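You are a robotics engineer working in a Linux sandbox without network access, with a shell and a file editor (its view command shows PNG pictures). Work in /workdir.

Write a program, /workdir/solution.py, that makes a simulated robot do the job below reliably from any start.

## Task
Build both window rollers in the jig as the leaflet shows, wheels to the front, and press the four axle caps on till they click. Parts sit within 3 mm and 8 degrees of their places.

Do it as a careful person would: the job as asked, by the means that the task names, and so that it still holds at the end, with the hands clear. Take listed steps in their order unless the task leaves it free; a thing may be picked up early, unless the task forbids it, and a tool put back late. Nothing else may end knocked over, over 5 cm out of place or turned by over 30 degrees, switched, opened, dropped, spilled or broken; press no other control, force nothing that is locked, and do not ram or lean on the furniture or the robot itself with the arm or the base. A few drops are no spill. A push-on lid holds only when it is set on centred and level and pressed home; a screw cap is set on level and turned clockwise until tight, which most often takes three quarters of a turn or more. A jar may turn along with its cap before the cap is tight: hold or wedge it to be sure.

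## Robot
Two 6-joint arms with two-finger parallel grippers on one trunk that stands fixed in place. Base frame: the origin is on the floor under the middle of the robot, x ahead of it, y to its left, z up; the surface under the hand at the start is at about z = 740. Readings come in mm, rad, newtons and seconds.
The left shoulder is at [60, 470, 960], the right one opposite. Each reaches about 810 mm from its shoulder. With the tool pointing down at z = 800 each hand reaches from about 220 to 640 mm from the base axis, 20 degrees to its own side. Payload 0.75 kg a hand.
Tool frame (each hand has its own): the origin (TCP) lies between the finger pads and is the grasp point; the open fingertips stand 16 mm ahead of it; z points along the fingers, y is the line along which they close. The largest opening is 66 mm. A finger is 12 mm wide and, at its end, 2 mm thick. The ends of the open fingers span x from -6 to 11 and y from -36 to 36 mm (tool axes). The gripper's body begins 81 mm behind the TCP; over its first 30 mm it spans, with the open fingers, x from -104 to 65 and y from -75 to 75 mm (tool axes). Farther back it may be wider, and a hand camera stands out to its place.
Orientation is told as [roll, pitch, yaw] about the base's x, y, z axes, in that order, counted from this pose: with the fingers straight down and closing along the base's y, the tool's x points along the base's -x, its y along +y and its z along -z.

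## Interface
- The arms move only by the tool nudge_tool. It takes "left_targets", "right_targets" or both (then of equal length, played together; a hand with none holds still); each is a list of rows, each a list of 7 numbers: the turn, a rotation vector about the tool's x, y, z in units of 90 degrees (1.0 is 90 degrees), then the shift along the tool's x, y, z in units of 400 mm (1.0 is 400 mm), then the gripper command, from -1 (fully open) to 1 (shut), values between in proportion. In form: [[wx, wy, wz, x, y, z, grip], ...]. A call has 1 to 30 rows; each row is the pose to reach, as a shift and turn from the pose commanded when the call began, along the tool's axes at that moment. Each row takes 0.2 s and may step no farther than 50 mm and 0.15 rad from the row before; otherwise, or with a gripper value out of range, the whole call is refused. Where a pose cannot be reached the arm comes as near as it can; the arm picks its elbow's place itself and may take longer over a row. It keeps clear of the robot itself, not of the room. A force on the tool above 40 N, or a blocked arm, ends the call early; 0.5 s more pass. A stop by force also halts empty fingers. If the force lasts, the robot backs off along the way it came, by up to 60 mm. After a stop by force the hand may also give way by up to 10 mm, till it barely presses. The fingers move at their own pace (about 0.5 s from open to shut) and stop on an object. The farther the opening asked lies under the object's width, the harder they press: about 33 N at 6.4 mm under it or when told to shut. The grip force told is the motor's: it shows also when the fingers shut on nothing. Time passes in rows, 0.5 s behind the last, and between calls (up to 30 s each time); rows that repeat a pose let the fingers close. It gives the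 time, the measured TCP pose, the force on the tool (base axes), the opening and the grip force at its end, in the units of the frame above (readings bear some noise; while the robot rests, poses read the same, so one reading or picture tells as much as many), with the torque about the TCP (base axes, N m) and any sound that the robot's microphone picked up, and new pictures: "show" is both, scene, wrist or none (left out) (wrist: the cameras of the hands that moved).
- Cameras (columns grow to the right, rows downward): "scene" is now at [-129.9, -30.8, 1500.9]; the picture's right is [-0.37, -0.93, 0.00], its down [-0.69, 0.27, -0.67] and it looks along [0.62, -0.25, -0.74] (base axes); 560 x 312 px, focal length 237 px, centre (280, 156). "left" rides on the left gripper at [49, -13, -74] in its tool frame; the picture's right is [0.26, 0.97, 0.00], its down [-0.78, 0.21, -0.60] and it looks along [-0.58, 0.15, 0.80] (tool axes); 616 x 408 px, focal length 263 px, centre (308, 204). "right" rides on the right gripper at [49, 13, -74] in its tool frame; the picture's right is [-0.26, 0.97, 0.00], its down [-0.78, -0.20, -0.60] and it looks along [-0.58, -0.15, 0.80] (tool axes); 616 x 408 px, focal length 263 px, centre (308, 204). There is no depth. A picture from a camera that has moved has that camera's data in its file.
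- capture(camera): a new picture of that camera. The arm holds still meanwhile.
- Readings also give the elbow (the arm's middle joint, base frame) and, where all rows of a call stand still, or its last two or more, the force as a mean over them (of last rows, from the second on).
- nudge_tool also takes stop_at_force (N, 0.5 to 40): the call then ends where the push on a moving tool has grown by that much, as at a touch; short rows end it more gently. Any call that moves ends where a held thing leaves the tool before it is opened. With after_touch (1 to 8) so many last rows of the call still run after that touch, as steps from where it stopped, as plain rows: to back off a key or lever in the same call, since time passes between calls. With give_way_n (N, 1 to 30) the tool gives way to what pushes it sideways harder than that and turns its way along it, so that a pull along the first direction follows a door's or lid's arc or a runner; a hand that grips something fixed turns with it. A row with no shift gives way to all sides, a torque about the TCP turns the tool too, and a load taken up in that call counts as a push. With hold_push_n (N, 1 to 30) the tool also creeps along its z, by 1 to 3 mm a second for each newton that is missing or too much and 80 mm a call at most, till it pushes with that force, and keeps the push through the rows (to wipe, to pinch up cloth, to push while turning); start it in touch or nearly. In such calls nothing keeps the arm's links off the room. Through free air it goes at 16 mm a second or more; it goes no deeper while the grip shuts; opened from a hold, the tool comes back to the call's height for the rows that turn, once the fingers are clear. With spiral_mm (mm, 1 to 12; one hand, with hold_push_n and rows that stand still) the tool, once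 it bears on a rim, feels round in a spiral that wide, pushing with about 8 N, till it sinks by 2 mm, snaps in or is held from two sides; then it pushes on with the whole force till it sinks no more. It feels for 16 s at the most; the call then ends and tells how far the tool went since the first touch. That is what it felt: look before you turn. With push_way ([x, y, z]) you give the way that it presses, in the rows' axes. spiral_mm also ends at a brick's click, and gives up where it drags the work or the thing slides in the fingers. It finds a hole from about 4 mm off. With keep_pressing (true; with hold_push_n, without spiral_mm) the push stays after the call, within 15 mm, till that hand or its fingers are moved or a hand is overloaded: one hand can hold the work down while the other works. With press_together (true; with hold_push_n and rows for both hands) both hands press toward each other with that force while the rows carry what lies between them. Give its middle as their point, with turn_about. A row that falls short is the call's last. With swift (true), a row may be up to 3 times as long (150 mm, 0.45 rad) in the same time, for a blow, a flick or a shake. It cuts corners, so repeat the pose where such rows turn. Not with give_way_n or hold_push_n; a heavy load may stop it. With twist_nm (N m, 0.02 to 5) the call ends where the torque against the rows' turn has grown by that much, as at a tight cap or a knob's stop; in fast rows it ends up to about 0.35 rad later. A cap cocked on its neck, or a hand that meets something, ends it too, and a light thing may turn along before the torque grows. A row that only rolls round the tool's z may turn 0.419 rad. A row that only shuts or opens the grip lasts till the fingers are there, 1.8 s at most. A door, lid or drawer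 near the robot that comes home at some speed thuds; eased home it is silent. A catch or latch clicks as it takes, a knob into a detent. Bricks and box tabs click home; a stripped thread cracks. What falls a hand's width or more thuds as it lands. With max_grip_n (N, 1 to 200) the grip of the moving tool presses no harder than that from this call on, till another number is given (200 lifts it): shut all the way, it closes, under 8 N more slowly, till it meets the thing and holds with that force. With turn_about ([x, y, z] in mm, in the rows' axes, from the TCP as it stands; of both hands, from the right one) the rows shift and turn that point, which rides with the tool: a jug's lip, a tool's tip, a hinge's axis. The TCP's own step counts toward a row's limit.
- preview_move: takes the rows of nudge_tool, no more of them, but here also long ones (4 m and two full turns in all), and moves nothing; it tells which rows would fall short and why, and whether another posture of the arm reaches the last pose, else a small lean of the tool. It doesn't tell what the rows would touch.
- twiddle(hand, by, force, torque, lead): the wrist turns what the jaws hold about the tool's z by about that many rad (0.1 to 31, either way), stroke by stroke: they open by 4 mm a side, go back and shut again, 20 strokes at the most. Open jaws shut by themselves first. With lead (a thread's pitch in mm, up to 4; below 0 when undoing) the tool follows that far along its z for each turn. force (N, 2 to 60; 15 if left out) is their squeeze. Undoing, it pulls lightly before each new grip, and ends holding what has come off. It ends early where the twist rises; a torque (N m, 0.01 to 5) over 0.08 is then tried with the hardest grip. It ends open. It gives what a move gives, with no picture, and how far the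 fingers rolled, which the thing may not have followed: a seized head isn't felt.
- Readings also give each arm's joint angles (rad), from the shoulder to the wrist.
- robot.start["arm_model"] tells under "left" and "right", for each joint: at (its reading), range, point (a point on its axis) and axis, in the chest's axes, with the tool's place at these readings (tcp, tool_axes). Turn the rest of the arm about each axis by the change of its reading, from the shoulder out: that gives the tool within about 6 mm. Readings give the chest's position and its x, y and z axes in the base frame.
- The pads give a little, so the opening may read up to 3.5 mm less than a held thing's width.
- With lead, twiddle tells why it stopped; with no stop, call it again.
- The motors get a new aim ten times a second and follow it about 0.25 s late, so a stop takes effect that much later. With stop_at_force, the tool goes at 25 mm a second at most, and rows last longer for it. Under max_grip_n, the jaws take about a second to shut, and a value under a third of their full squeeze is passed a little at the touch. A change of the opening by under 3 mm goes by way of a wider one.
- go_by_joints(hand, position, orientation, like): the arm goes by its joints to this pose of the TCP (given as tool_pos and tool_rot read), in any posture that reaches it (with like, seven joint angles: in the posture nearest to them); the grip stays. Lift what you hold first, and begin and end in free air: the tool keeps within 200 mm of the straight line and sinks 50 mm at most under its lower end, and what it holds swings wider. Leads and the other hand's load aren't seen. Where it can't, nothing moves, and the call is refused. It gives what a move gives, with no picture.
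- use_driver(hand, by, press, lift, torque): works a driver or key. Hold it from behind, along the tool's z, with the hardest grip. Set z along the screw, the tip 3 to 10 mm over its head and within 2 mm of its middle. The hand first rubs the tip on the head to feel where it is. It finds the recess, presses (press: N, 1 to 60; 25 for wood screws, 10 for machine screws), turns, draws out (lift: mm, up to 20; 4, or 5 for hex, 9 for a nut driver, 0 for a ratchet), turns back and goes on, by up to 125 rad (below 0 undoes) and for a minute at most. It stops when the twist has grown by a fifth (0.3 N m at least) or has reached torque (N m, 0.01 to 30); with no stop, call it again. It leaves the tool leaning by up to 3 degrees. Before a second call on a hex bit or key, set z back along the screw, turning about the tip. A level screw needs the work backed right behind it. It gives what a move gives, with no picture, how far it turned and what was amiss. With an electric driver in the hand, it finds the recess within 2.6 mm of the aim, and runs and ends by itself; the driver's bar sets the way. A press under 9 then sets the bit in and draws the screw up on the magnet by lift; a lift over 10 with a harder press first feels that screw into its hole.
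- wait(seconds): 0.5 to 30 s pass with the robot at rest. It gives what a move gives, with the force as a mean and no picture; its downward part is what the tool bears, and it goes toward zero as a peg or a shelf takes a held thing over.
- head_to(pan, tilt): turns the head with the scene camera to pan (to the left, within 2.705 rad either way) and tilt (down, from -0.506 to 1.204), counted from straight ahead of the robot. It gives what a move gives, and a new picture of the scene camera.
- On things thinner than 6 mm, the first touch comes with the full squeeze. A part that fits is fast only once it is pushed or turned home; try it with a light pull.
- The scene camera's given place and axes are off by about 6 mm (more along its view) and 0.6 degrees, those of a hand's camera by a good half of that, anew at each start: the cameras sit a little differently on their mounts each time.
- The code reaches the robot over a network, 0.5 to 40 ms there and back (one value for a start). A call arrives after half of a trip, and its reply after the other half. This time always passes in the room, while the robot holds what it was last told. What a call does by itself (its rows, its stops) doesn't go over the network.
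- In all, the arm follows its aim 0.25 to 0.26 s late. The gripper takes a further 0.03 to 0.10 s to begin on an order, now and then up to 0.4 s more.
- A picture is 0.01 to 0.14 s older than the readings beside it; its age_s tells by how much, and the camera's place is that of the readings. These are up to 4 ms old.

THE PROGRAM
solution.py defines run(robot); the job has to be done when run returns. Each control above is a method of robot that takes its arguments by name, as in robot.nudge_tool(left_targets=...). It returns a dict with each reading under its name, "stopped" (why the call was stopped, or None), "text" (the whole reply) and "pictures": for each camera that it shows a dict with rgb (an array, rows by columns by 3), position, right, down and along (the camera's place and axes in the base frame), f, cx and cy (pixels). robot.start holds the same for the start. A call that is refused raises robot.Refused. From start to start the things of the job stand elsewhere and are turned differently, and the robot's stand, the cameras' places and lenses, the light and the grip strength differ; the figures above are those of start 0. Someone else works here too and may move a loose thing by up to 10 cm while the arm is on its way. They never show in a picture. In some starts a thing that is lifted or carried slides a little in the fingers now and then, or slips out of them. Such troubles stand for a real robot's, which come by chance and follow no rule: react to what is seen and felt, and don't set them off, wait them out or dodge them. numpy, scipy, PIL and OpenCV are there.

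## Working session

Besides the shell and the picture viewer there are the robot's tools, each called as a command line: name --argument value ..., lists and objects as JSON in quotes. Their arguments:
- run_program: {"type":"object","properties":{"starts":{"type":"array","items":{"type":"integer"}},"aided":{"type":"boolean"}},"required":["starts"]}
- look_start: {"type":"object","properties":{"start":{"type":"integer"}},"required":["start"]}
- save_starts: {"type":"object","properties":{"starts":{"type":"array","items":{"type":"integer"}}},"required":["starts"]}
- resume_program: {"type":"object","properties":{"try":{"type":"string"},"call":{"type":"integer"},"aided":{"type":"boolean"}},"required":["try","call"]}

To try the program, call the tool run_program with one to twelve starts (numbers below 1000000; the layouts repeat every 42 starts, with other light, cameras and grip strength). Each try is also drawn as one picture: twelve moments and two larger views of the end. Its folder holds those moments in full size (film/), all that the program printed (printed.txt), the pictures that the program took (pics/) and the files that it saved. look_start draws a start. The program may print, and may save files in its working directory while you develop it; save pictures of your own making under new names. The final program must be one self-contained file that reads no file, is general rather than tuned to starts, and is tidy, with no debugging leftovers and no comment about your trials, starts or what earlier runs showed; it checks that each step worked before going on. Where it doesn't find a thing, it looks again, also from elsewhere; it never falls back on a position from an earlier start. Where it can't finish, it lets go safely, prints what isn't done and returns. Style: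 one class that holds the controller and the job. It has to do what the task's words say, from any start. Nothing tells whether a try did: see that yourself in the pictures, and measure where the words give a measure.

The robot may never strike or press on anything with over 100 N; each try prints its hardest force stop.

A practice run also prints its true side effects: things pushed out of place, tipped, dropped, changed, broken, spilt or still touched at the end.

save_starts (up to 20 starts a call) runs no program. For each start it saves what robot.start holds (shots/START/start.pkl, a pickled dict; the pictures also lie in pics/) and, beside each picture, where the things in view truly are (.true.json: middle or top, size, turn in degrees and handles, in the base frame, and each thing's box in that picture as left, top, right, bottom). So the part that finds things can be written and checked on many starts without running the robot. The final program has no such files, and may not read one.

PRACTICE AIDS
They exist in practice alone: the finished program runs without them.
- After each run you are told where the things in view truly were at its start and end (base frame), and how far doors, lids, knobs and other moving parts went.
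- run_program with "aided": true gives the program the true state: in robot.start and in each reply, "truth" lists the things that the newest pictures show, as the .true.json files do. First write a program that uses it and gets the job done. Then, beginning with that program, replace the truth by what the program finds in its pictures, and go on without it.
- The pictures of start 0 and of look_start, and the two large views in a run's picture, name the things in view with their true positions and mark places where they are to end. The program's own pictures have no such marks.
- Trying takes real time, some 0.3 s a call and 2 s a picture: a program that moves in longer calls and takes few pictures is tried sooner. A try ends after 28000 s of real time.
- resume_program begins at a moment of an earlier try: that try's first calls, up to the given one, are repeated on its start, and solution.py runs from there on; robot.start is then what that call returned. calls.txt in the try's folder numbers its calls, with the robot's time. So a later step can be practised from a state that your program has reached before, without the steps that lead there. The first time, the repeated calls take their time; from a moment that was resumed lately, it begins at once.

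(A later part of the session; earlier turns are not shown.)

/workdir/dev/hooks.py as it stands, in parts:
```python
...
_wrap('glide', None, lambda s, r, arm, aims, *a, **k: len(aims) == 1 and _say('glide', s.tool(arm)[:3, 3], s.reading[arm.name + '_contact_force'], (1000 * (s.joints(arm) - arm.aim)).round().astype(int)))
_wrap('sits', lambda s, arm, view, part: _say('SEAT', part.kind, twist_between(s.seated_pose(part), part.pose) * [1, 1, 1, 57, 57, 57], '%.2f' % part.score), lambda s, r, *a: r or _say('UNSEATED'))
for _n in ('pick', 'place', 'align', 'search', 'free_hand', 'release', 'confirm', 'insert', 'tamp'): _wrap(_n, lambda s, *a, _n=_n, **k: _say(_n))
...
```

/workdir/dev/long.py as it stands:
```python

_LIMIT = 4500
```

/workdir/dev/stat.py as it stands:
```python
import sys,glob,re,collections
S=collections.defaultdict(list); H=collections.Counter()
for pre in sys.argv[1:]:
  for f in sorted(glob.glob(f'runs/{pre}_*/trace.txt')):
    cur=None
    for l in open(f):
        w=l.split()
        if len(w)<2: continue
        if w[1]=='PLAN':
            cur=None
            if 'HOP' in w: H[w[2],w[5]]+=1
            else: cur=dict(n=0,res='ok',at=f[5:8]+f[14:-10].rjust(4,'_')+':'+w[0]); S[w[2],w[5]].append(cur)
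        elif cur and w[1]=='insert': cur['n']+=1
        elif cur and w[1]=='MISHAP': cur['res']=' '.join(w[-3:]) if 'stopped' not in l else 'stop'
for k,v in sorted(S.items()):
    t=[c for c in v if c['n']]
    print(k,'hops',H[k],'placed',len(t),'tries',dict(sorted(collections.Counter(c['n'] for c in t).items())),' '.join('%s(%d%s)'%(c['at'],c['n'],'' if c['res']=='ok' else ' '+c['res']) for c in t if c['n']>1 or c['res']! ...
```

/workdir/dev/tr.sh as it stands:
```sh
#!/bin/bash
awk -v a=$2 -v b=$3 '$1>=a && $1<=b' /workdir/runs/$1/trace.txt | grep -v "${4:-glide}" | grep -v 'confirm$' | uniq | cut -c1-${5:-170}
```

View /workdir/view/v.png

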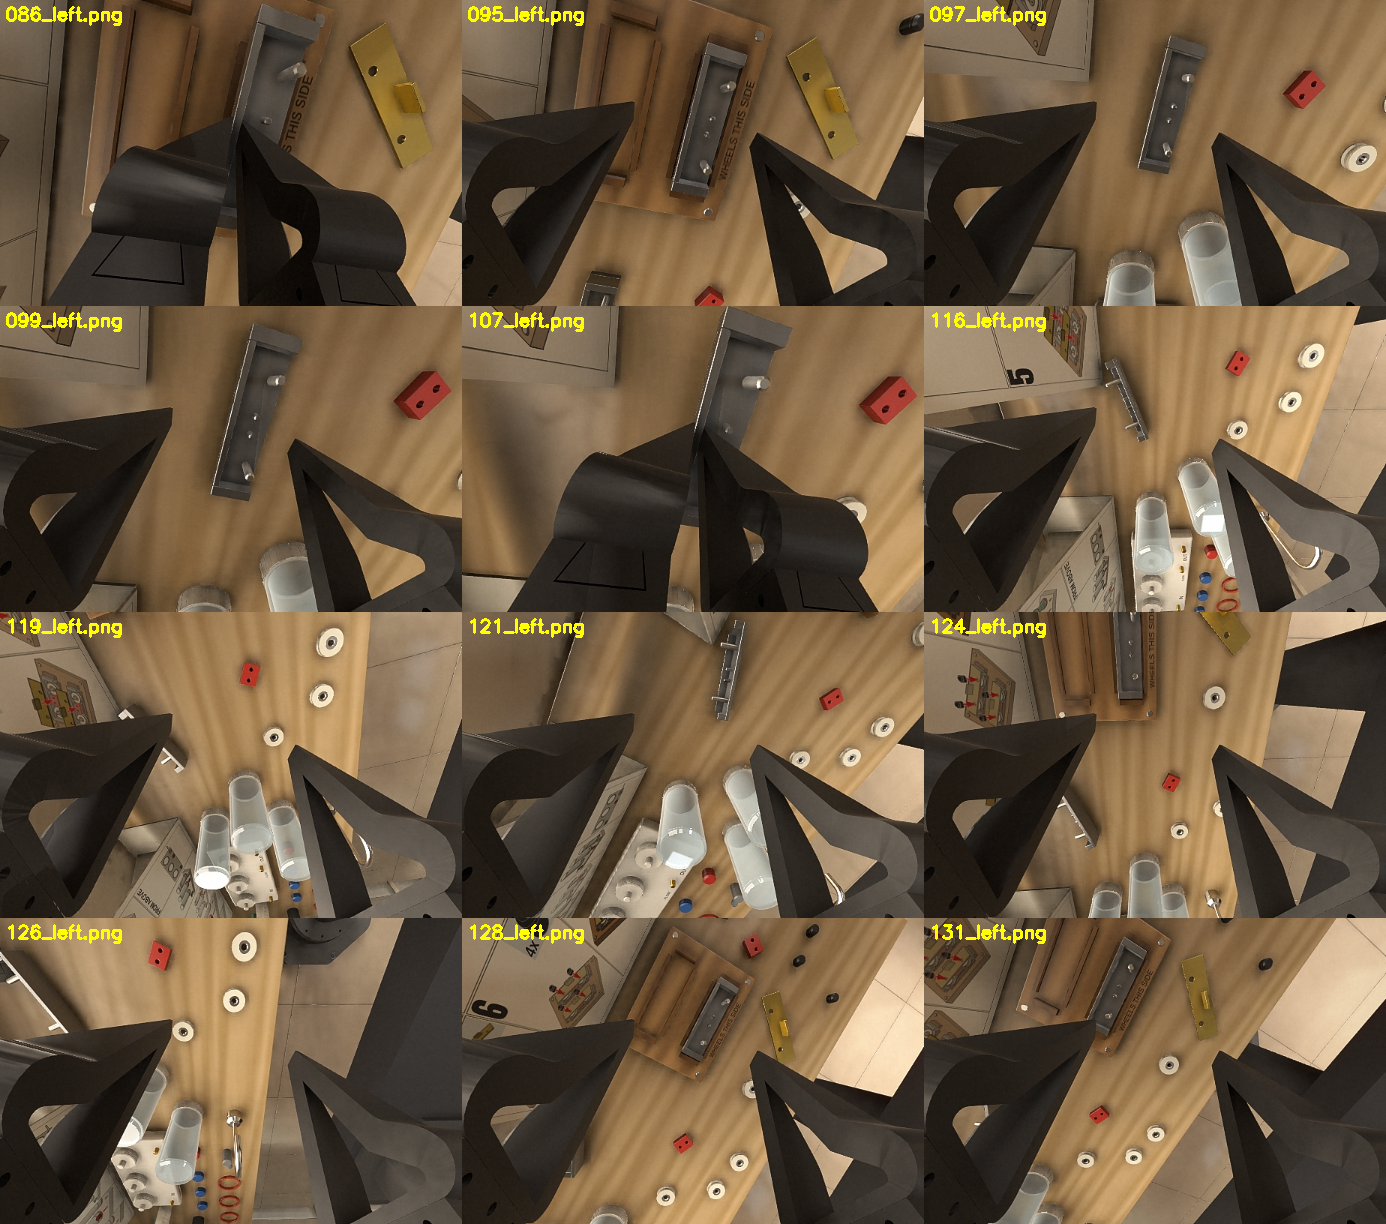

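```bash
cd /workdir && sed -i 's/s\.seated_pose(part)/seated_pose(part)/' dev/hooks.py && cat dev/fallen.py dev/slips.py dev/drop2.py dev/odds.py; ./build.sh dev/long.py
```

```text
from ana import *
import sys,time
for f in ('plan','job'): exec(open(f'src/{f}.py').read())
A=pickle.load(open('dev/all.pkl','rb'))
def tl(x,y,z,yaw,t,ax=0): return flat(x,y,740+z,np.radians(yaw))@frame(about(ax,np.radians(t)),[0,0,0])
CASES={'plate':[tl(0.5,0,22.6,-90,-31),tl(-10,-3,29,-90,-45),tl(-29,0,37.5,-90,-25),tl(10,0,26,-90,40),tl(78,-30,9,-80,-39)],
 'spacer':[tl(80,18,11,a,90) for a in (0,45,-90,-45)]+[tl(-51,0,31,-90,86),tl(0,0,27,-90,90),tl(0,0,27,0,90),tl(-120,0,11,0,90)],
 'wheel':[tl(-120,0,15,a,90) for a in (0,-90)]+[tl(0,0,31,0,90),tl(0,0,31,-90,90)],
 'cap':[tl(-120,0,7,a,90) for a in (0,-90,90)]}
for s in map(int,sys.argv[2:]):
  for kind in sys.argv[1].split(','):
    out=[]
    for c in CASES[kind]:
        (jx,jy),T=A[s]; b=RollerBuilder(SimpleNamespace(start={}))
        b.jig=b.new_thing('jig',SHAPES['jig'],flat(jx,jy,740.),np.ones(6)); b.things=[b.jig]
        for k,F in KINDS.items():
            seats=[SimpleNamespace(on=t,pose=p) for t in b.things if t.kind==F.on for p in F.seats]
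            if k==kind: break
            for seat in seats: b.things.append(b.new_thing(k,SHAPES[k],seat.on.pose@seat.pose,np.ones(6))); b.things[-1].seat=seat
        later=list(KINDS)[list(KINDS).index(kind)+1:]
        for t in T:
            if KIND.get(t['name']) in later: k=KIND[t['name']]; b.things.append(b.new_thing(k,SHAPES[k],flat(*t['centre'][:2],740.,np.radians(t['yaw'])),np.ones(6)))
        pose=flat(jx,jy,0)@c
        if KINDS[kind].two_faced and pose[2,2]<0.5*pose[0,2]: pose=pose@frame(about(0,np.pi),SHAPES[kind].height*UP)
        part=b.new_thing(kind,SHAPES[kind],pose,np.ones(6)); b.things.append(part)
        try:
            p=b.plan(kind,[part],seats); out.append('%s w%.0f/%.0f%s:%.1f'%(p.arm.name[0],p.grip.width,np.degrees(p.grip.lean),'' if p.seat else '~',p.cost))
        except RuntimeError: out.append('NONE')
    print(s,(jx,jy),kind,' | '.join(out),flush=True)
import sys; sys.path.insert(0,'dev')
from lg import *
ALL=pickle.load(open('dev/all.pkl','rb'))
for pre in sys.argv[1:]:
  for run in sorted(glob.glob(f'runs/{pre}_*')):
    tr=open(run+'/trace.txt').read()
    if 'left the tool' not in tr and 'slipped' not in tr: continue
    L=load(run[5:]); s=int(run.split('start')[1]); jig=np.array(ALL[s%42][0]); n=0; t0=0
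    ev={int(l.split()[0]) for l in tr.split('\n') if 'MISHAP' in l and ('left the tool' in l or 'slipped' in l)}
    plans=[(int(l.split()[0]),l.split()[2],l.split()[5],'HOP' in l) for l in tr.split('\n') if ' PLAN ' in l]
    for name,k,o in L:
        if name in ('nudge_tool','go_by_joints'):
            n+=1; hand='left' if 'left_targets' in k else 'right'
            if name=='nudge_tool':
                g=k[hand+'_targets'][0][6]
                if g==1 and globals().get('gl')!=1: t0=o['clock']
                gl=g
            if n in ev: print(run[5:],n,[p for p in plans if p[0]<n][-1][1:],'t %.1f'%(o['clock']-t0),'at',(np.array(o[hand+'_tool_pos'])-[*jig,740]).round())

import os as _os
_rng = np.random.default_rng(_os.getpid())
_place = RollerBuilder.place
_ODDS = globals().get('_ODDS', {'housing': 0.45, 'wheel': 0.12, 'spacer': 0.4, 'plate': 0.6, 'cap': 0.12})


def _drop_place(self, plan):
    arm, part = plan.arm, plan.part
    done = self.__dict__.setdefault('dropped', [])
    if not plan.seat or part.kind in done or _rng.random() > _ODDS[part.kind]:
        return _place(self, plan)
    done.append(part.kind)
    self.rise(arm, CARRY)
    high = raised(plan.put, min(CARRY, CARRY + 8 - tip_height(plan.put)))
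    mode = _rng.integers(3)
    if mode == 0: high[:2, 3] += _rng.normal(0, 25, 2); high[2, 3] += 5
    q = self.joints_for(arm, high)
    self.fly(arm, q if np.isfinite(awkwardness(q)) else self.joints_for(arm, raised(plan.put, 50)))
    if mode == 2:
        self.look_holding(arm)
        self.poise(arm, self.goal_of(plan), KINDS[part.kind].entry + 11, part.pose[:3, 3])
    at = self.tool(arm) @ part.pose
    arm.opening = plan.grip.width + 12
    self.drive(arm, [arm.aim] * 8)
    _say('DROP', part.kind, mode, _p(at), 'seat', _p(plan.goal))
    if mode == 2: self.rise(arm, CARRY)
    self.set_opening(arm, 0)
    raise RuntimeError('the %s slipped out (test)' % part.kind)


RollerBuilder.place = _drop_place

_ODDS = {'housing': 0.2, 'wheel': 0.0, 'spacer': 0.7, 'plate': 0.9, 'cap': 0.0}
1847 solution.py
```

run_program --starts '[344,349,341]'

```text
start 344: the program ran to its end; ended at 976 s after 507 calls; force stops 0; side effects: none; picture: runs/027_start344/film.png
truly, at the start (base frame, mm): roller housing middle [536.0, 256.0, 753.0], turned 61.0 degrees; red spacer middle [328.0, 39.0, 745.0], turned -111.0 degrees; gold cover plate middle [495.0, -251.0, 749.0], turned 175.0 degrees; nylon wheel middle [491.0, 131.0, 745.0], turned 125.0 degrees; nylon wheel middle [360.0, 126.0, 745.0], turned 80.0 degrees; roller housing middle [425.0, 126.0, 753.0], turned 87.0 degrees; red spacer middle [297.0, 194.0, 745.0], turned 40.0 degrees; gold cover plate middle [338.0, -62.0, 749.0], turned 151.0 degrees; nylon wheel middle [386.0, 237.0, 745.0], turned -68.0 degrees; nylon wheel middle [295.0, 119.0, 745.0], turned 108.0 degrees; black axle cap middle [412.0, -200.0, 746.0], turned 67.0 degrees; black axle cap middle [451.0, -183.0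, 746.0], turned -159.0 degrees; black axle cap middle [379.0, -281.0, 746.0], turned 99.0 degrees; black axle cap middle [324.0, -291.0, 746.0], turned -82.0 degrees; clear filter housing middle [440.0, 304.0, 802.0], turned 90.0 degrees; clear filter housing middle [388.0, 389.0, 802.0], turned 90.0 degrees
truly, at the end (base frame, mm): roller housing middle [519.0, -55.0, 769.0], turned -90.0 degrees; red spacer middle [447.0, -55.0, 765.0], turned -89.0 degrees; gold cover plate middle [519.0, -54.0, 780.0], turned -90.0 degrees; nylon wheel middle [512.0, -85.0, 765.0], turned 171.0 degrees; nylon wheel middle [443.0, -24.0, 765.0], turned -130.0 degrees; roller housing middle [450.0, -55.0, 769.0], turned -90.0 degrees; red spacer middle [516.0, -54.0, 765.0], turned 90.0 degrees; gold cover plate middle [450.0, -55.0, 780.0], turned -90.0 degrees; nylon wheel middle [511.0, -24.0, 765.0], turned 142.0 degrees; nylon wheel middle [444.0, -86.0, 765.0], turned -102.0 degrees; black axle cap middle [443.0, -24.0, 780.0], turned -128.0 degrees; black axle cap middle [512.0, -24.0, 780.0], turned -10.0 degrees; black axle cap middle [443.0, -86.0, 780.0], turned -112.0 degrees; clear filter housing middle [388.0, 389.0, 802.0], turned 90.0 degrees; swan neck spout middle [300.0, 377.0, 810.0], turned -90.0 degrees; grey inlet elbow middle [313.0, 517.0, 755.0], turned -75.0 degrees
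That did not work: the left arm was stopped: stopped in row 8 (left hand): the held thing left the tool; the commanded pose is now the measured one
Both rollers are built.

start 349: the program ran to its end; ended at 1189 s after 603 calls; force stops 0; side effects: none; picture: runs/027_start349/film.png
truly, at the start (base frame, mm): roller housing middle [433.0, -79.0, 753.0], turned 40.0 degrees; red spacer middle [443.0, -191.0, 745.0], turned -97.0 degrees; gold cover plate middle [610.0, -326.0, 749.0], turned 87.0 degrees; nylon wheel middle [502.0, 192.0, 745.0], turned 104.0 degrees; nylon wheel middle [451.0, 22.0, 745.0], turned 77.0 degrees; roller housing middle [579.0, 93.0, 753.0], turned 146.0 degrees; red spacer middle [475.0, 123.0, 745.0], turned 23.0 degrees; gold cover plate middle [515.0, -259.0, 749.0], turned 91.0 degrees; nylon wheel middle [413.0, 150.0, 745.0], turned 78.0 degrees; nylon wheel middle [377.0, 40.0, 745.0], turned 168.0 degrees; black axle cap middle [371.0, -178.0, 746.0], turned 64.0 degrees; black axle cap middle [447.0, -247.0, 746.0], turned 100.0 degrees; black axle cap middle [463.0, -285.0, 746.0], turned 113.0 degrees; black axle cap middle [465.0, -320.0, 746.0], turned -170.0 degrees; clear filter housing middle [540.0, 254.0, 802.0], turned 90.0 degrees; swan neck spout middle [400.0, 327.0, 810.0], turned -90.0 degrees
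truly, at the end (base frame, mm): gold cover plate middle [618.0, -104.0, 780.0], turned -90.0 degrees; roller housing middle [619.0, -105.0, 769.0], turned -90.0 degrees; red spacer middle [615.0, -104.0, 765.0], turned -90.0 degrees; gold cover plate middle [550.0, -105.0, 780.0], turned -90.0 degrees; nylon wheel middle [544.0, -73.0, 765.0], turned 138.0 degrees; black axle cap middle [544.0, -74.0, 780.0], turned -146.0 degrees; swan neck spout middle [400.0, 327.0, 810.0], turned -90.0 degrees; grey inlet elbow middle [413.0, 467.0, 755.0], turned -75.0 degrees; clear filter housing middle [488.0, 339.0, 802.0], turned 90.0 degrees; orange sealing ring middle [411.0, 580.0, 743.0], turned 90.0 degrees; red flow knob middle [486.0, 449.0, 750.0], turned -90.0 degrees; orange sealing ring middle [411.0, 672.0, 743.0], turned 90.0 degrees; clear filter housing middle [540.0, 254.0, 802.0], turned 90.0 degrees; water filter base middle [595.0, 510.0, 767.0], turned -90.0 degrees; clear filter housing middle [615.0, 322.0, 802.0], turned 90.0 degrees; white cartridge middle [590.0, 695.0, 790.0], turned 90.0 degrees
That did not work: the plate does not go in
Both rollers are built.

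start 341: the program ran to its end; ended at 1070 s after 547 calls; force stops 0; side effects: none; picture: runs/027_start341/film.png
truly, at the start (base frame, mm): roller housing middle [561.0, 222.0, 753.0], turned -94.0 degrees; red spacer middle [444.0, 181.0, 745.0], turned 63.0 degrees; gold cover plate middle [575.0, -192.0, 749.0], turned -70.0 degrees; nylon wheel middle [426.0, 276.0, 745.0], turned 60.0 degrees; nylon wheel middle [386.0, 52.0, 745.0], turned -14.0 degrees; roller housing middle [506.0, 181.0, 753.0], turned -92.0 degrees; red spacer middle [493.0, -131.0, 745.0], turned -33.0 degrees; gold cover plate middle [393.0, -51.0, 749.0], turned 137.0 degrees; nylon wheel middle [353.0, 234.0, 745.0], turned -57.0 degrees; nylon wheel middle [341.0, 172.0, 745.0], turned 60.0 degrees; black axle cap middle [421.0, -150.0, 746.0], turned 96.0 degrees; black axle cap middle [397.0, -259.0, 746.0], turned 118.0 degrees; black axle cap middle [342.0, -133.0, 746.0], turned 176.0 degrees; black axle cap middle [425.0, -196.0, 746.0], turned 102.0 degrees; clear filter housing middle [490.0, 354.0, 802.0], turned 90.0 degrees; clear filter housing middle [438.0, 439.0, 802.0], turned 90.0 degrees
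truly, at the end (base frame, mm): roller housing middle [569.0, -5.0, 769.0], turned -90.0 degrees; red spacer middle [497.0, -5.0, 765.0], turned -90.0 degrees; gold cover plate middle [569.0, -5.0, 780.0], turned -90.0 degrees; nylon wheel middle [562.0, -36.0, 765.0], turned -138.0 degrees; nylon wheel middle [494.0, -36.0, 765.0], turned -13.0 degrees; roller housing middle [501.0, -5.0, 769.0], turned -90.0 degrees; gold cover plate middle [500.0, -5.0, 780.0], turned -90.0 degrees; nylon wheel middle [494.0, 26.0, 765.0], turned 77.0 degrees; black axle cap middle [494.0, 26.0, 780.0], turned -93.0 degrees; black axle cap middle [494.0, -36.0, 780.0], turned -51.0 degrees; swan neck spout middle [350.0, 427.0, 810.0], turned -90.0 degrees; clear filter housing middle [438.0, 439.0, 802.0], turned 90.0 degrees; grey inlet elbow middle [363.0, 567.0, 755.0], turned -75.0 degrees; clear filter housing middle [490.0, 354.0, 802.0], turned 90.0 degrees; red flow knob middle [436.0, 549.0, 750.0], turned -90.0 degrees; clear filter housing middle [565.0, 422.0, 802.0], turned 90.0 degrees
That did not work: a housing is not where it was seen
That did not work: a housing is not where it was seen
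Both rollers are built.
```

```bash
cd /workdir && cat > dev/ps.py <<'EOF'
"""ps.py RUN a b [step]: contact sheet of the saved pictures"""
import cv2,glob,numpy as np,sys
fs=[f for f in sorted(glob.glob('runs/%s/pics/*.png'%sys.argv[1])) if int(sys.argv[2])<=int(f.split('/')[-1].split('_')[0])<=int(sys.argv[3]) and 'scene' not in f]
fs=fs[::int(sys.argv[4]) if len(sys.argv)>4 else 1][:20]
ims=[cv2.putText(cv2.resize(cv2.imread(f),(370,245),interpolation=cv2.INTER_AREA),f.split('/')[-1][:-4],(5,20),0,0.6,(0,255,255),2) for f in fs]
ims+=[0*ims[0]]*(-len(ims)%4)
cv2.imwrite('view/v.png',np.vstack([np.hstack(ims[i:i+4]) for i in range(0,len(ims),4)]))
EOF
python3 dev/ps.py 026_start344 30 130 2; cat runs/026_start344/pics/$(ls runs/026_start344/pics | grep json | sed -n 20p)
```

```text
{"position": [465.3, -19.1, 888.4], "right": [0.0839, -0.9943, 0.0662], "down": [-0.9358, -0.0557, 0.3482], "along": [-0.3425, -0.0912, -0.9351], "f": 262.7, "cx": 308.0, "cy": 204.0, "age_s": 0.028}
```

View /workdir/view/v.png

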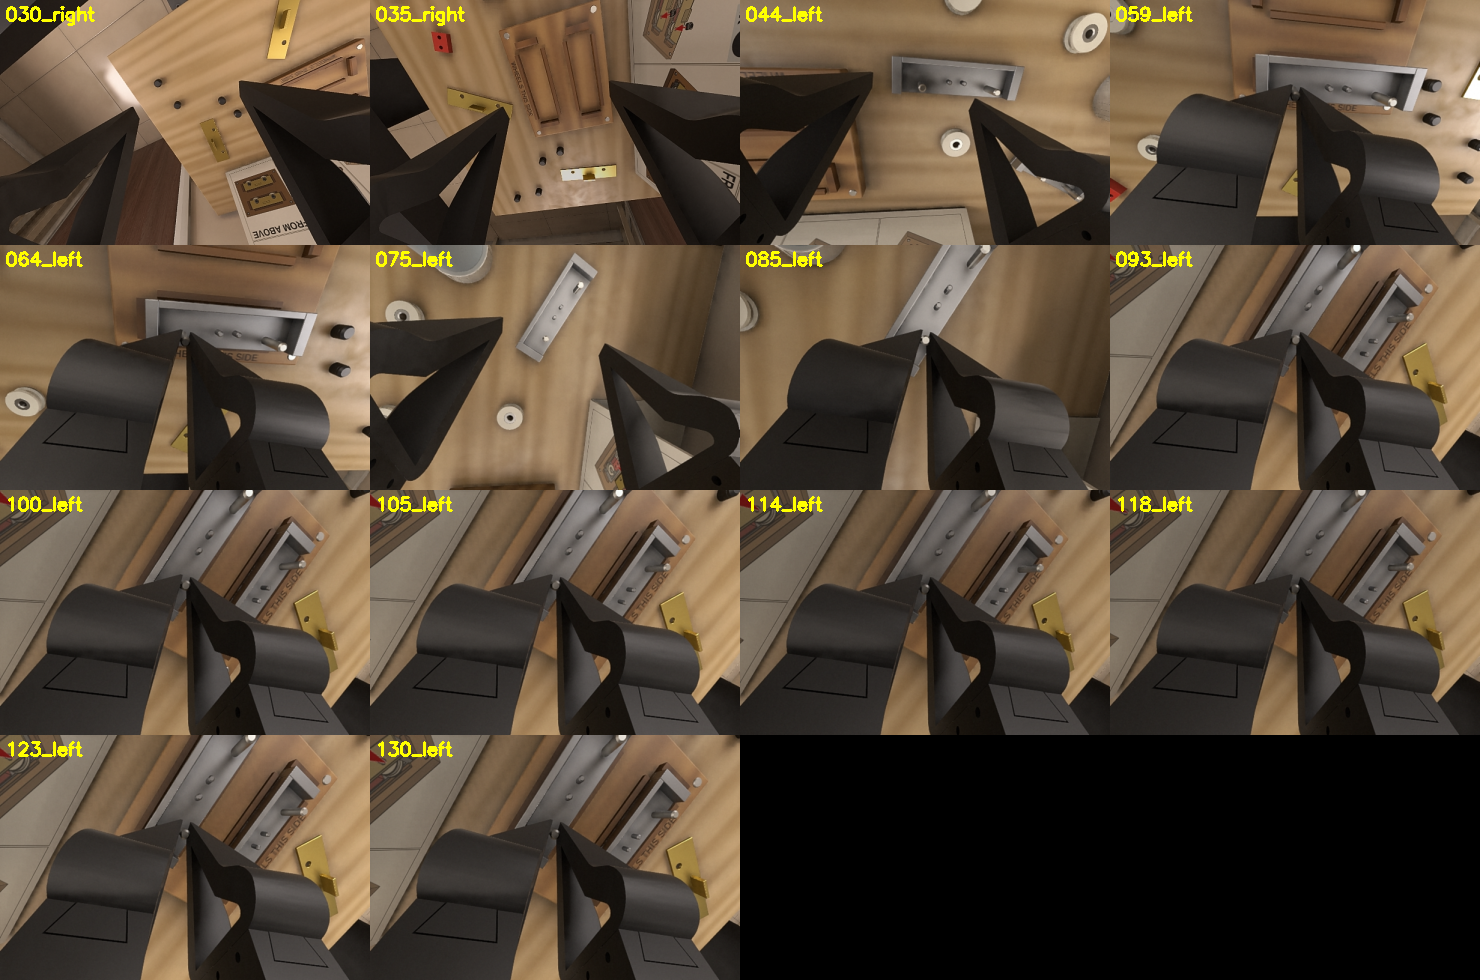

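```bash
cd /workdir && python3 dev/ps.py 026_start344 131 235 1; python3 dev/stat.py 018 019 020 022 023 025 027 | grep housing | cut -c1-900; grep -h "PLAN housing" runs/02[0235]_*/trace.txt runs/01[89]_*/trace.txt runs/027*/trace.txt | awk '{print $6,$7}' | sort | uniq -c | sort -rn | head -30
```

```text
('housing', 'w4') hops 14 placed 22 tries {1: 20, 2: 2} 019_266:26(2) 020_304:26(2)
('housing', 'w6') hops 12 placed 68 tries {1: 53, 2: 7, 3: 2, 4: 6} 018_222:58(1 not sit right) 018_223:83(1 not sit right) 018_223:130(2) 018_238:77(2) 019_255:26(2) 019_257:26(2) 019_260:60(3 in the fingers) 020_302:26(2) 020_302:68(4) 020_308:56(3) 020_309:26(4 not go in) 020_309:86(4 not go in) 020_310:30(1 not sit right) 025_326:69(2) 025_328:102(2) 025_338:82(4) 027_341:34(4) 027_344:53(4)
     27 w4 az0
     24 w6 az80
     23 w6 az100
     14 w6 az120
     14 w4 az180
      6 w6 az20
      5 w6 az180
      4 w6 az160
      3 w6 az60
      3 w6 az0
      3 w6 az-140
      3 w6 az-120
      2 w6 az-80
      1 w6 az40
      1 w6 az140
      1 w6 az-100
```

View /workdir/view/v.png

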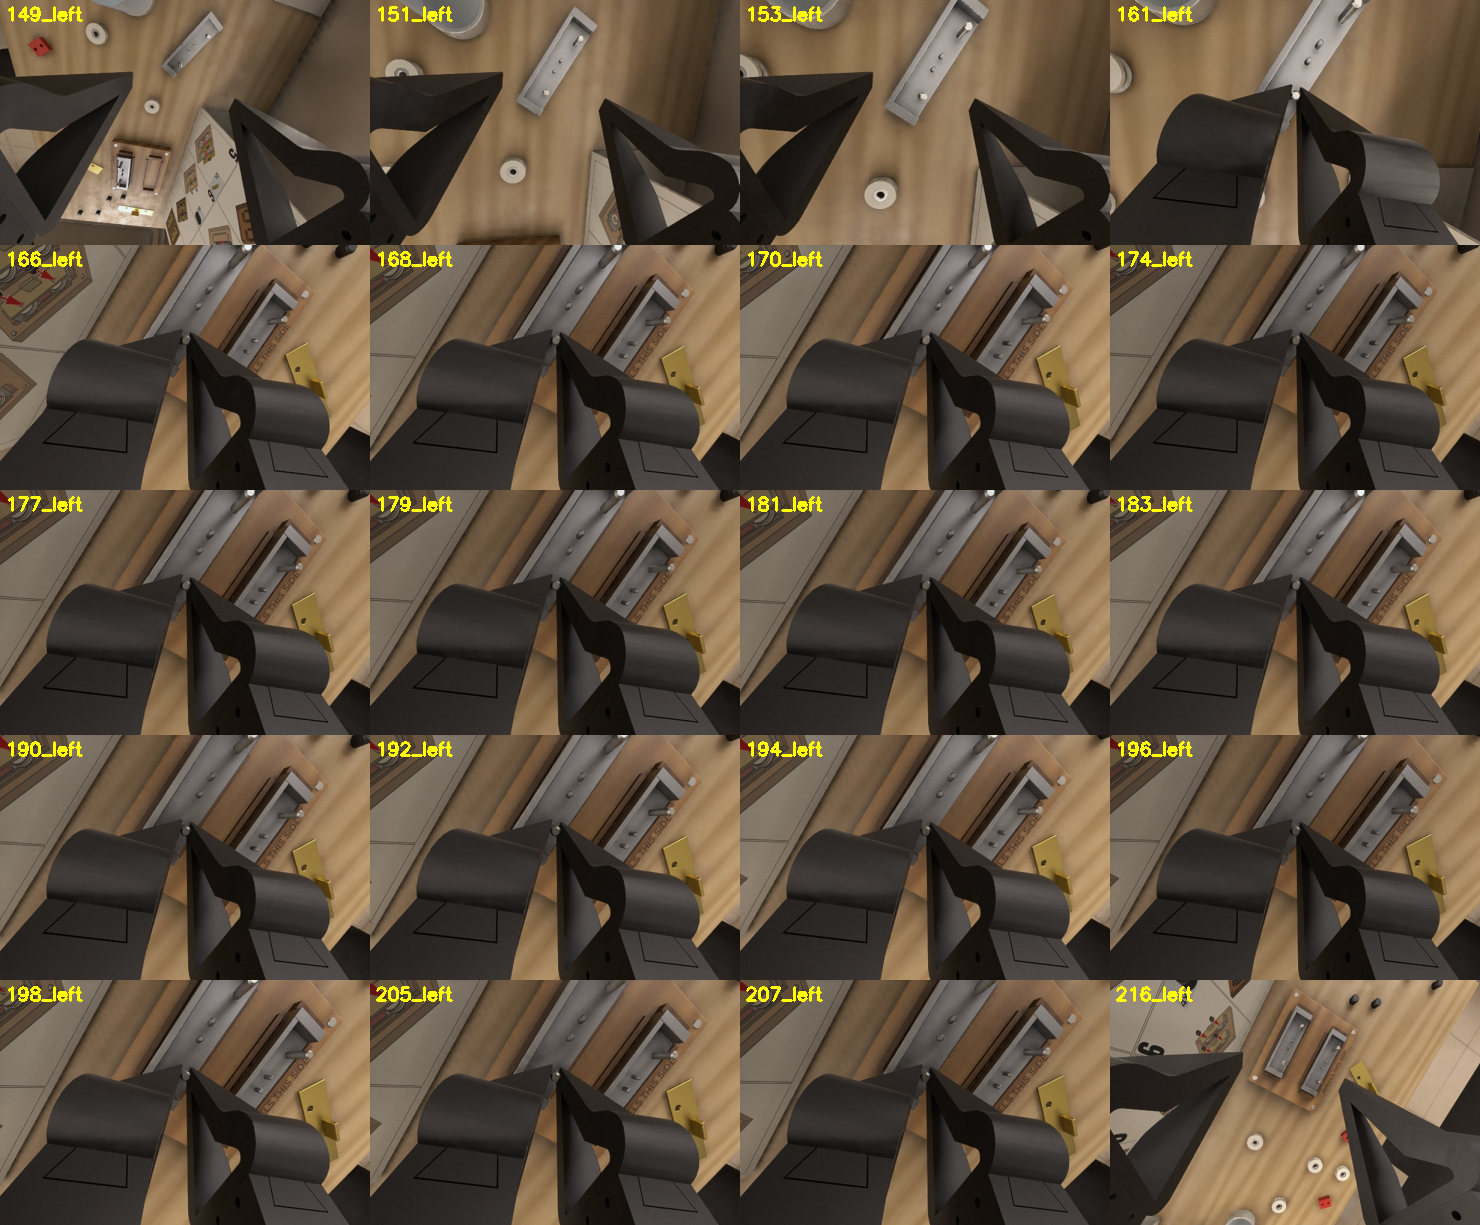

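```bash
cd /workdir && python3 - <<'EOF'
import glob,re,collections
R=collections.defaultdict(list)
for f in sorted(glob.glob('runs/01[789]_*/trace.txt')+glob.glob('runs/02[0-7]_*/trace.txt')):
    cur=None
    for l in open(f):
        if ' PLAN ' in l:
            w=l.split(); cur=None
            if w[2]=='housing' and ' seat ' in l: cur=[f.split('/')[1][:3]+'_'+f.split('start')[1].split('/')[0],w[0],w[7],0]; R[w[5],int(w[6][2:])].append(cur)
        elif cur and l.strip().endswith(' align'): cur[3]+=1
for k in sorted(R): print(k,[c[3] for c in R[k] if c[3]],' '.join('%s:%s(%s)'%tuple(c[:3]) for c in R[k] if c[3]>1))
EOF
dev/tr.sh 027_start344 53 110 "slide\|glide\|fly" 150 | head -70
```

```text
('w4', 0) [1, 1, 1, 1, 1, 2, 1, 2, 1, 1, 1, 1, 1, 1, 1, 1, 1, 1, 1, 1, 1, 1] 019_266:26(lean15) 020_304:26(lean15)
('w4', 180) [1, 1, 1, 1, 1, 1, 1] 
('w6', -140) [1] 
('w6', 0) [1, 4] 019_260:60(lean27)
('w6', 20) [4, 1, 1, 2, 4, 1, 4] 017_11:62(lean15) 019_270:54(lean27) 020_302:68(lean27) 027_344:53(lean27)
('w6', 40) [1] 
('w6', 60) [1, 1, 1, 1, 1, 1, 1] 
('w6', 80) [1, 1, 1, 1, 1, 1, 2, 1, 2, 2, 1, 1, 1, 1, 1, 1, 1, 1, 2, 1, 1, 1, 2, 1, 1, 1, 1, 4] 018_223:130(lean27) 019_255:26(lean15) 020_302:26(lean15) 024_323:26(lean36) 025_328:102(lean15) 027_341:34(lean15)
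('w6', 100) [1, 1, 1, 1, 1, 1, 2, 1, 2, 1, 1, 2, 1, 1, 1, 1, 3, 1, 1, 1, 4, 1, 1, 2, 1, 1, 1, 1, 1, 1, 1, 1, 1, 1, 4, 1, 1, 1] 018_238:77(lean27) 019_257:26(lean15) 021_312:76(lean15) 021_316:26(lean15) 024_320:79(lean27) 024_322:27(lean27) 025_338:82(lean43)
('w6', 120) [1, 1, 1, 4, 4, 1, 1, 1, 1, 1, 1, 2] 020_309:26(lean15) 020_309:86(lean15) 025_326:69(lean36)
('w6', 140) [1] 
('w6', 160) [1, 1, 1, 1] 
('w6', 180) [1, 1, 1, 3, 1] 020_308:56(lean36)
  53   look l ho=0.78/1.0/3 ji=0.76/0.7/2 n 15
  53  SEAT housing [-1.33  0.3   0.66 -0.62  3.57 -0.1 ] 0.78
  53 search
  53 PLAN housing left grip w6 az20 lean27 cost 2.8 [537.4 253.  740.   60.8] -> [520.7 -57.7 756.  -89.9] seat clock 124.9 cpu 30
  53 pick
  56   look l ho=0.81/1.0/2 n 15
  58   look l ho=0.82/0.9/1 n 15
  59  open 16 15.7
  63  open 0 4.8
  65  look l ho*=0.78/0.5/3 n 15
  65   held [23.17  3.63 44.21] tilt [1.97 1.31] w 4.8
  65 place
  69  look l ho=0.74/0.6/2 ji=0.82/0.4/1 ho*=0.81/0.5/2 n 15
  69   held [22.95  3.46 43.75] tilt [-0.5  -2.98] w 4.8
  69  align
  71   look l ho=0.72/0.6/1 ji=0.84/0.4/2 ho*=0.84/0.5/2 n 15
  71    held [22.82  3.47 43.38] tilt [ 1.1  -0.07] w 5.0
  73   look l ho=0.72/0.6/1 ji=0.85/0.4/1 ho*=0.83/0.5/1 n 15
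  73    held [22.85  3.47 43.15] tilt [ 0.35 -0.22] w 5.0
  74   lower to 14.3 got 13.3 [-8.4, 7.7, 1.4]
  75   look l ho=0.73/0.6/1 ji=0.82/0.3/1 ho*=0.82/0.5/1 n 15
  75    held [22.86  3.45 42.99] tilt [-0.05 -0.4 ] w 5.0
  76   lower to 10.3 got 10.5 [-5.7, 5.5, 1.3]
  76  insert
  77   lower to 2.3 got 3.2 [-3.5, 3.6, 0.9]
  78   lower to -1.5 got 3.0 [-12.7, 13.7, 6.0]
  79   lower to -1.5 got 2.3 [-9.9, 11.2, 8.3]
  79  align
  81   look l ho=0.73/0.6/1 ji=0.83/0.3/1 ho*=0.83/0.5/3 n 15
  81    held [22.3   3.39 42.6 ] tilt [-0.44  0.07] w 4.8
  82   lower to 14.3 got 13.9 [-7.5, 7.6, 2.0]
  83   look l ho=0.71/0.6/1 ji=0.81/0.3/1 ho*=0.81/0.5/1 n 15
  83    held [22.16  3.35 42.33] tilt [-0.8  -0.32] w 4.8
  84   lower to 10.3 got 6.9 [-0.7, 1.3, -0.3]
  84  insert
  85   lower to 2.3 got 4.2 [2.4, -2.2, -0.1]
  86   lower to -1.5 got 3.2 [-6.0, 7.2, 4.5]
  87   lower to -1.5 got 3.1 [-3.9, 6.0, 8.0]
  87  align
  89   look l ho=0.73/0.6/1 ji=0.81/0.4/1 ho*=0.81/0.5/2 n 15
  89    held [21.81  3.36 42.01] tilt [ 0.3  -0.01] w 5.0
  91   look l ho=0.74/0.6/1 ji=0.83/0.3/1 ho*=0.79/0.5/1 n 15
  91    held [21.74  3.36 41.8 ] tilt [ 0.02 -0.3 ] w 5.0
  92   lower to 14.3 got 18.4 [-2.8, 2.8, 0.4]
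  93   look l ho=0.71/0.6/1 ji=0.81/0.3/1 ho*=0.80/0.5/0 n 15
  93    held [21.79  3.37 41.74] tilt [-0.71 -0.72] w 5.0
  94   lower to 10.3 got 5.5 [-2.1, 0.9, 2.7]
  94  insert
  95   lower to 2.3 got 4.2 [-11.2, 11.6, 4.5]
  96   lower to -1.5 got 3.2 [-17.8, 18.4, 9.0]
  97   lower to -1.5 got 1.5 [-1.3, 2.8, 10.4]
  97  align
  99   look l ho=0.72/0.6/1 ji=0.80/0.3/1 ho*=0.81/0.5/6 n 15
  99    held [20.24  3.39 40.82] tilt [-0.38 -0.32] w 4.8
 100   lower to 14.3 got 17.8 [-1.3, 1.6, 1.4]
 101   look l ho=0.75/0.6/1 ji=0.81/0.3/1 ho*=0.83/0.5/2 n 15
 101    held [19.92  3.39 40.34] tilt [-0.6  -0.53] w 4.8
 102   lower to 10.3 got 4.4 [-1.5, -0.3, 2.2]
 102  insert
 103   lower to 2.3 got 2.9 [-4.4, 4.0, 1.7]
 104   lower to -1.5 got 2.0 [-14.0, 14.0, 7.6]
 105   lower to -1.5 got 1.4 [-8.8, 10.2, 8.9]
 105  release
 106   open 11 10.6
 108   open 66.0 65.8
 109   look l ho=0.84/1.0/1 ho=0.72/0.8/2 ji=0.82/0.8/2 n 15
 109  SEAT housing [ 0.47 -0.18  0.56  0.83 -0.13 -0.22] 0.84
 109 search
 109 PLAN wheel left grip w30 az0 lean25 cost 0.0 [362.  123.2 740.    0.2] -> [446.  -25.9 773.2 -74.8] seat clock 234.8 cpu 41
 109 pick
```

```bash
cd /workdir && python3 dev/ps.py 026_start344 236 400 2; dev/tr.sh 025_start328 318 337 "glide" 190; grep -l "cannot reach" runs/0[12]*/trace.txt | tr '\n' ' '
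```

```text
 318  slide err [ 0.22 -0.3   1.6 ] z 43.0 dq [  0  44  24   4 -59 -18] da [  2  48  27   7 -61 -22] lag [-1  7  5 -1  1  2]
 319   look l n 15
 320  open 35 35.0
 321  slide err [-0.17  0.92 -1.78] z 28.0 dq [  0  11  37   1 -54   1] da [  0   8  39  -2 -60   5] lag [-1 11  6  1  2 -1]
 322  slide err [ 0.18 -0.35  0.67] z 22.0 dq [  0  14 -15  -1   3   0] da [ -3  13 -17   0   0   0] lag [ 1 11  9  0  5 -1]
 323  slide err [ 0.37 -0.96  1.93] z 11.3 dq [  0  22 -11   0  -8   0] da [  0  28 -18   0   0   0] lag [ 1  4 15  1 -3 -1]
 324  slide err [-0.24  0.91  0.3 ] z 11.0 dq [0 1 4 1 2 0] da [ 2 -3 11  0  0  0] lag [-1  9  9  1 -1 -1]
 325  open 0 23.2
 326  slide err [0.92 0.03 0.63] z 40.0 dq [  1 -41 -21  -1  65   9] da [  0 -80 -11   0  53   6] lag [ 0 47 -1  1 10  2]
 327  look l pl*=0.85/0.7/1 n 15
 327   held [ 6.23 -0.15 27.46] tilt [-0.24 -0.44] w 23.2
 327 place
 328  slide err [ 0.2   0.7  -1.25] z 66.0 dq [  0 -31 -22   0  56   6] da [  1 -29 -32  -1  64   9] lag [-1 45 10  1  1 -1]
 330  fly left [-0.64  1.08  0.54 -0.17  1.56 -0.65] err [0 1 1 2 2 1]
 331  look l ho=0.78/0.2/2 ho=0.86/0.2/1 ji=0.81/0.4/2 pl*=0.80/0.7/5 n 15
 331   held [ 5.98 -0.13 28.  ] tilt [ 0.12 -2.73] w 23.2
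 331  align
 332   slide err [-0.55 -0.35  0.24] z 52.8 dq [  7  63 -90 -25  51  14] da [ 10  64 -89 -26  50  17] lag [-3 12  8  4  4  0]
 333   look l ho=0.83/0.2/1 ji=0.81/0.4/1 pl*=0.80/0.7/2 n 15
 333    held [ 5.86 -0.1  28.3 ] tilt [-0.35 -1.18] w 23.2
 334   slide err [ 4.85 -4.39 24.46] z 52.8 dq [  4  -9 -66  -7  39  -9] da [  3  47 -93  -4  56  -8] lag [ -3 -40  29   1 -11  -1]
 335   look l ho=0.64/0.2/2 ho=0.89/0.2/1 ji=0.83/0.3/1 pl*=0.81/0.7/1 n 15
 335    held [ 5.76 -0.12 28.46] tilt [-1.66 -3.05] w 23.2
 335   MISHAP align the left arm cannot reach
 335 free_hand
 336  open 0 23.2
runs/020_start310/trace.txt runs/025_start328/trace.txt 
```

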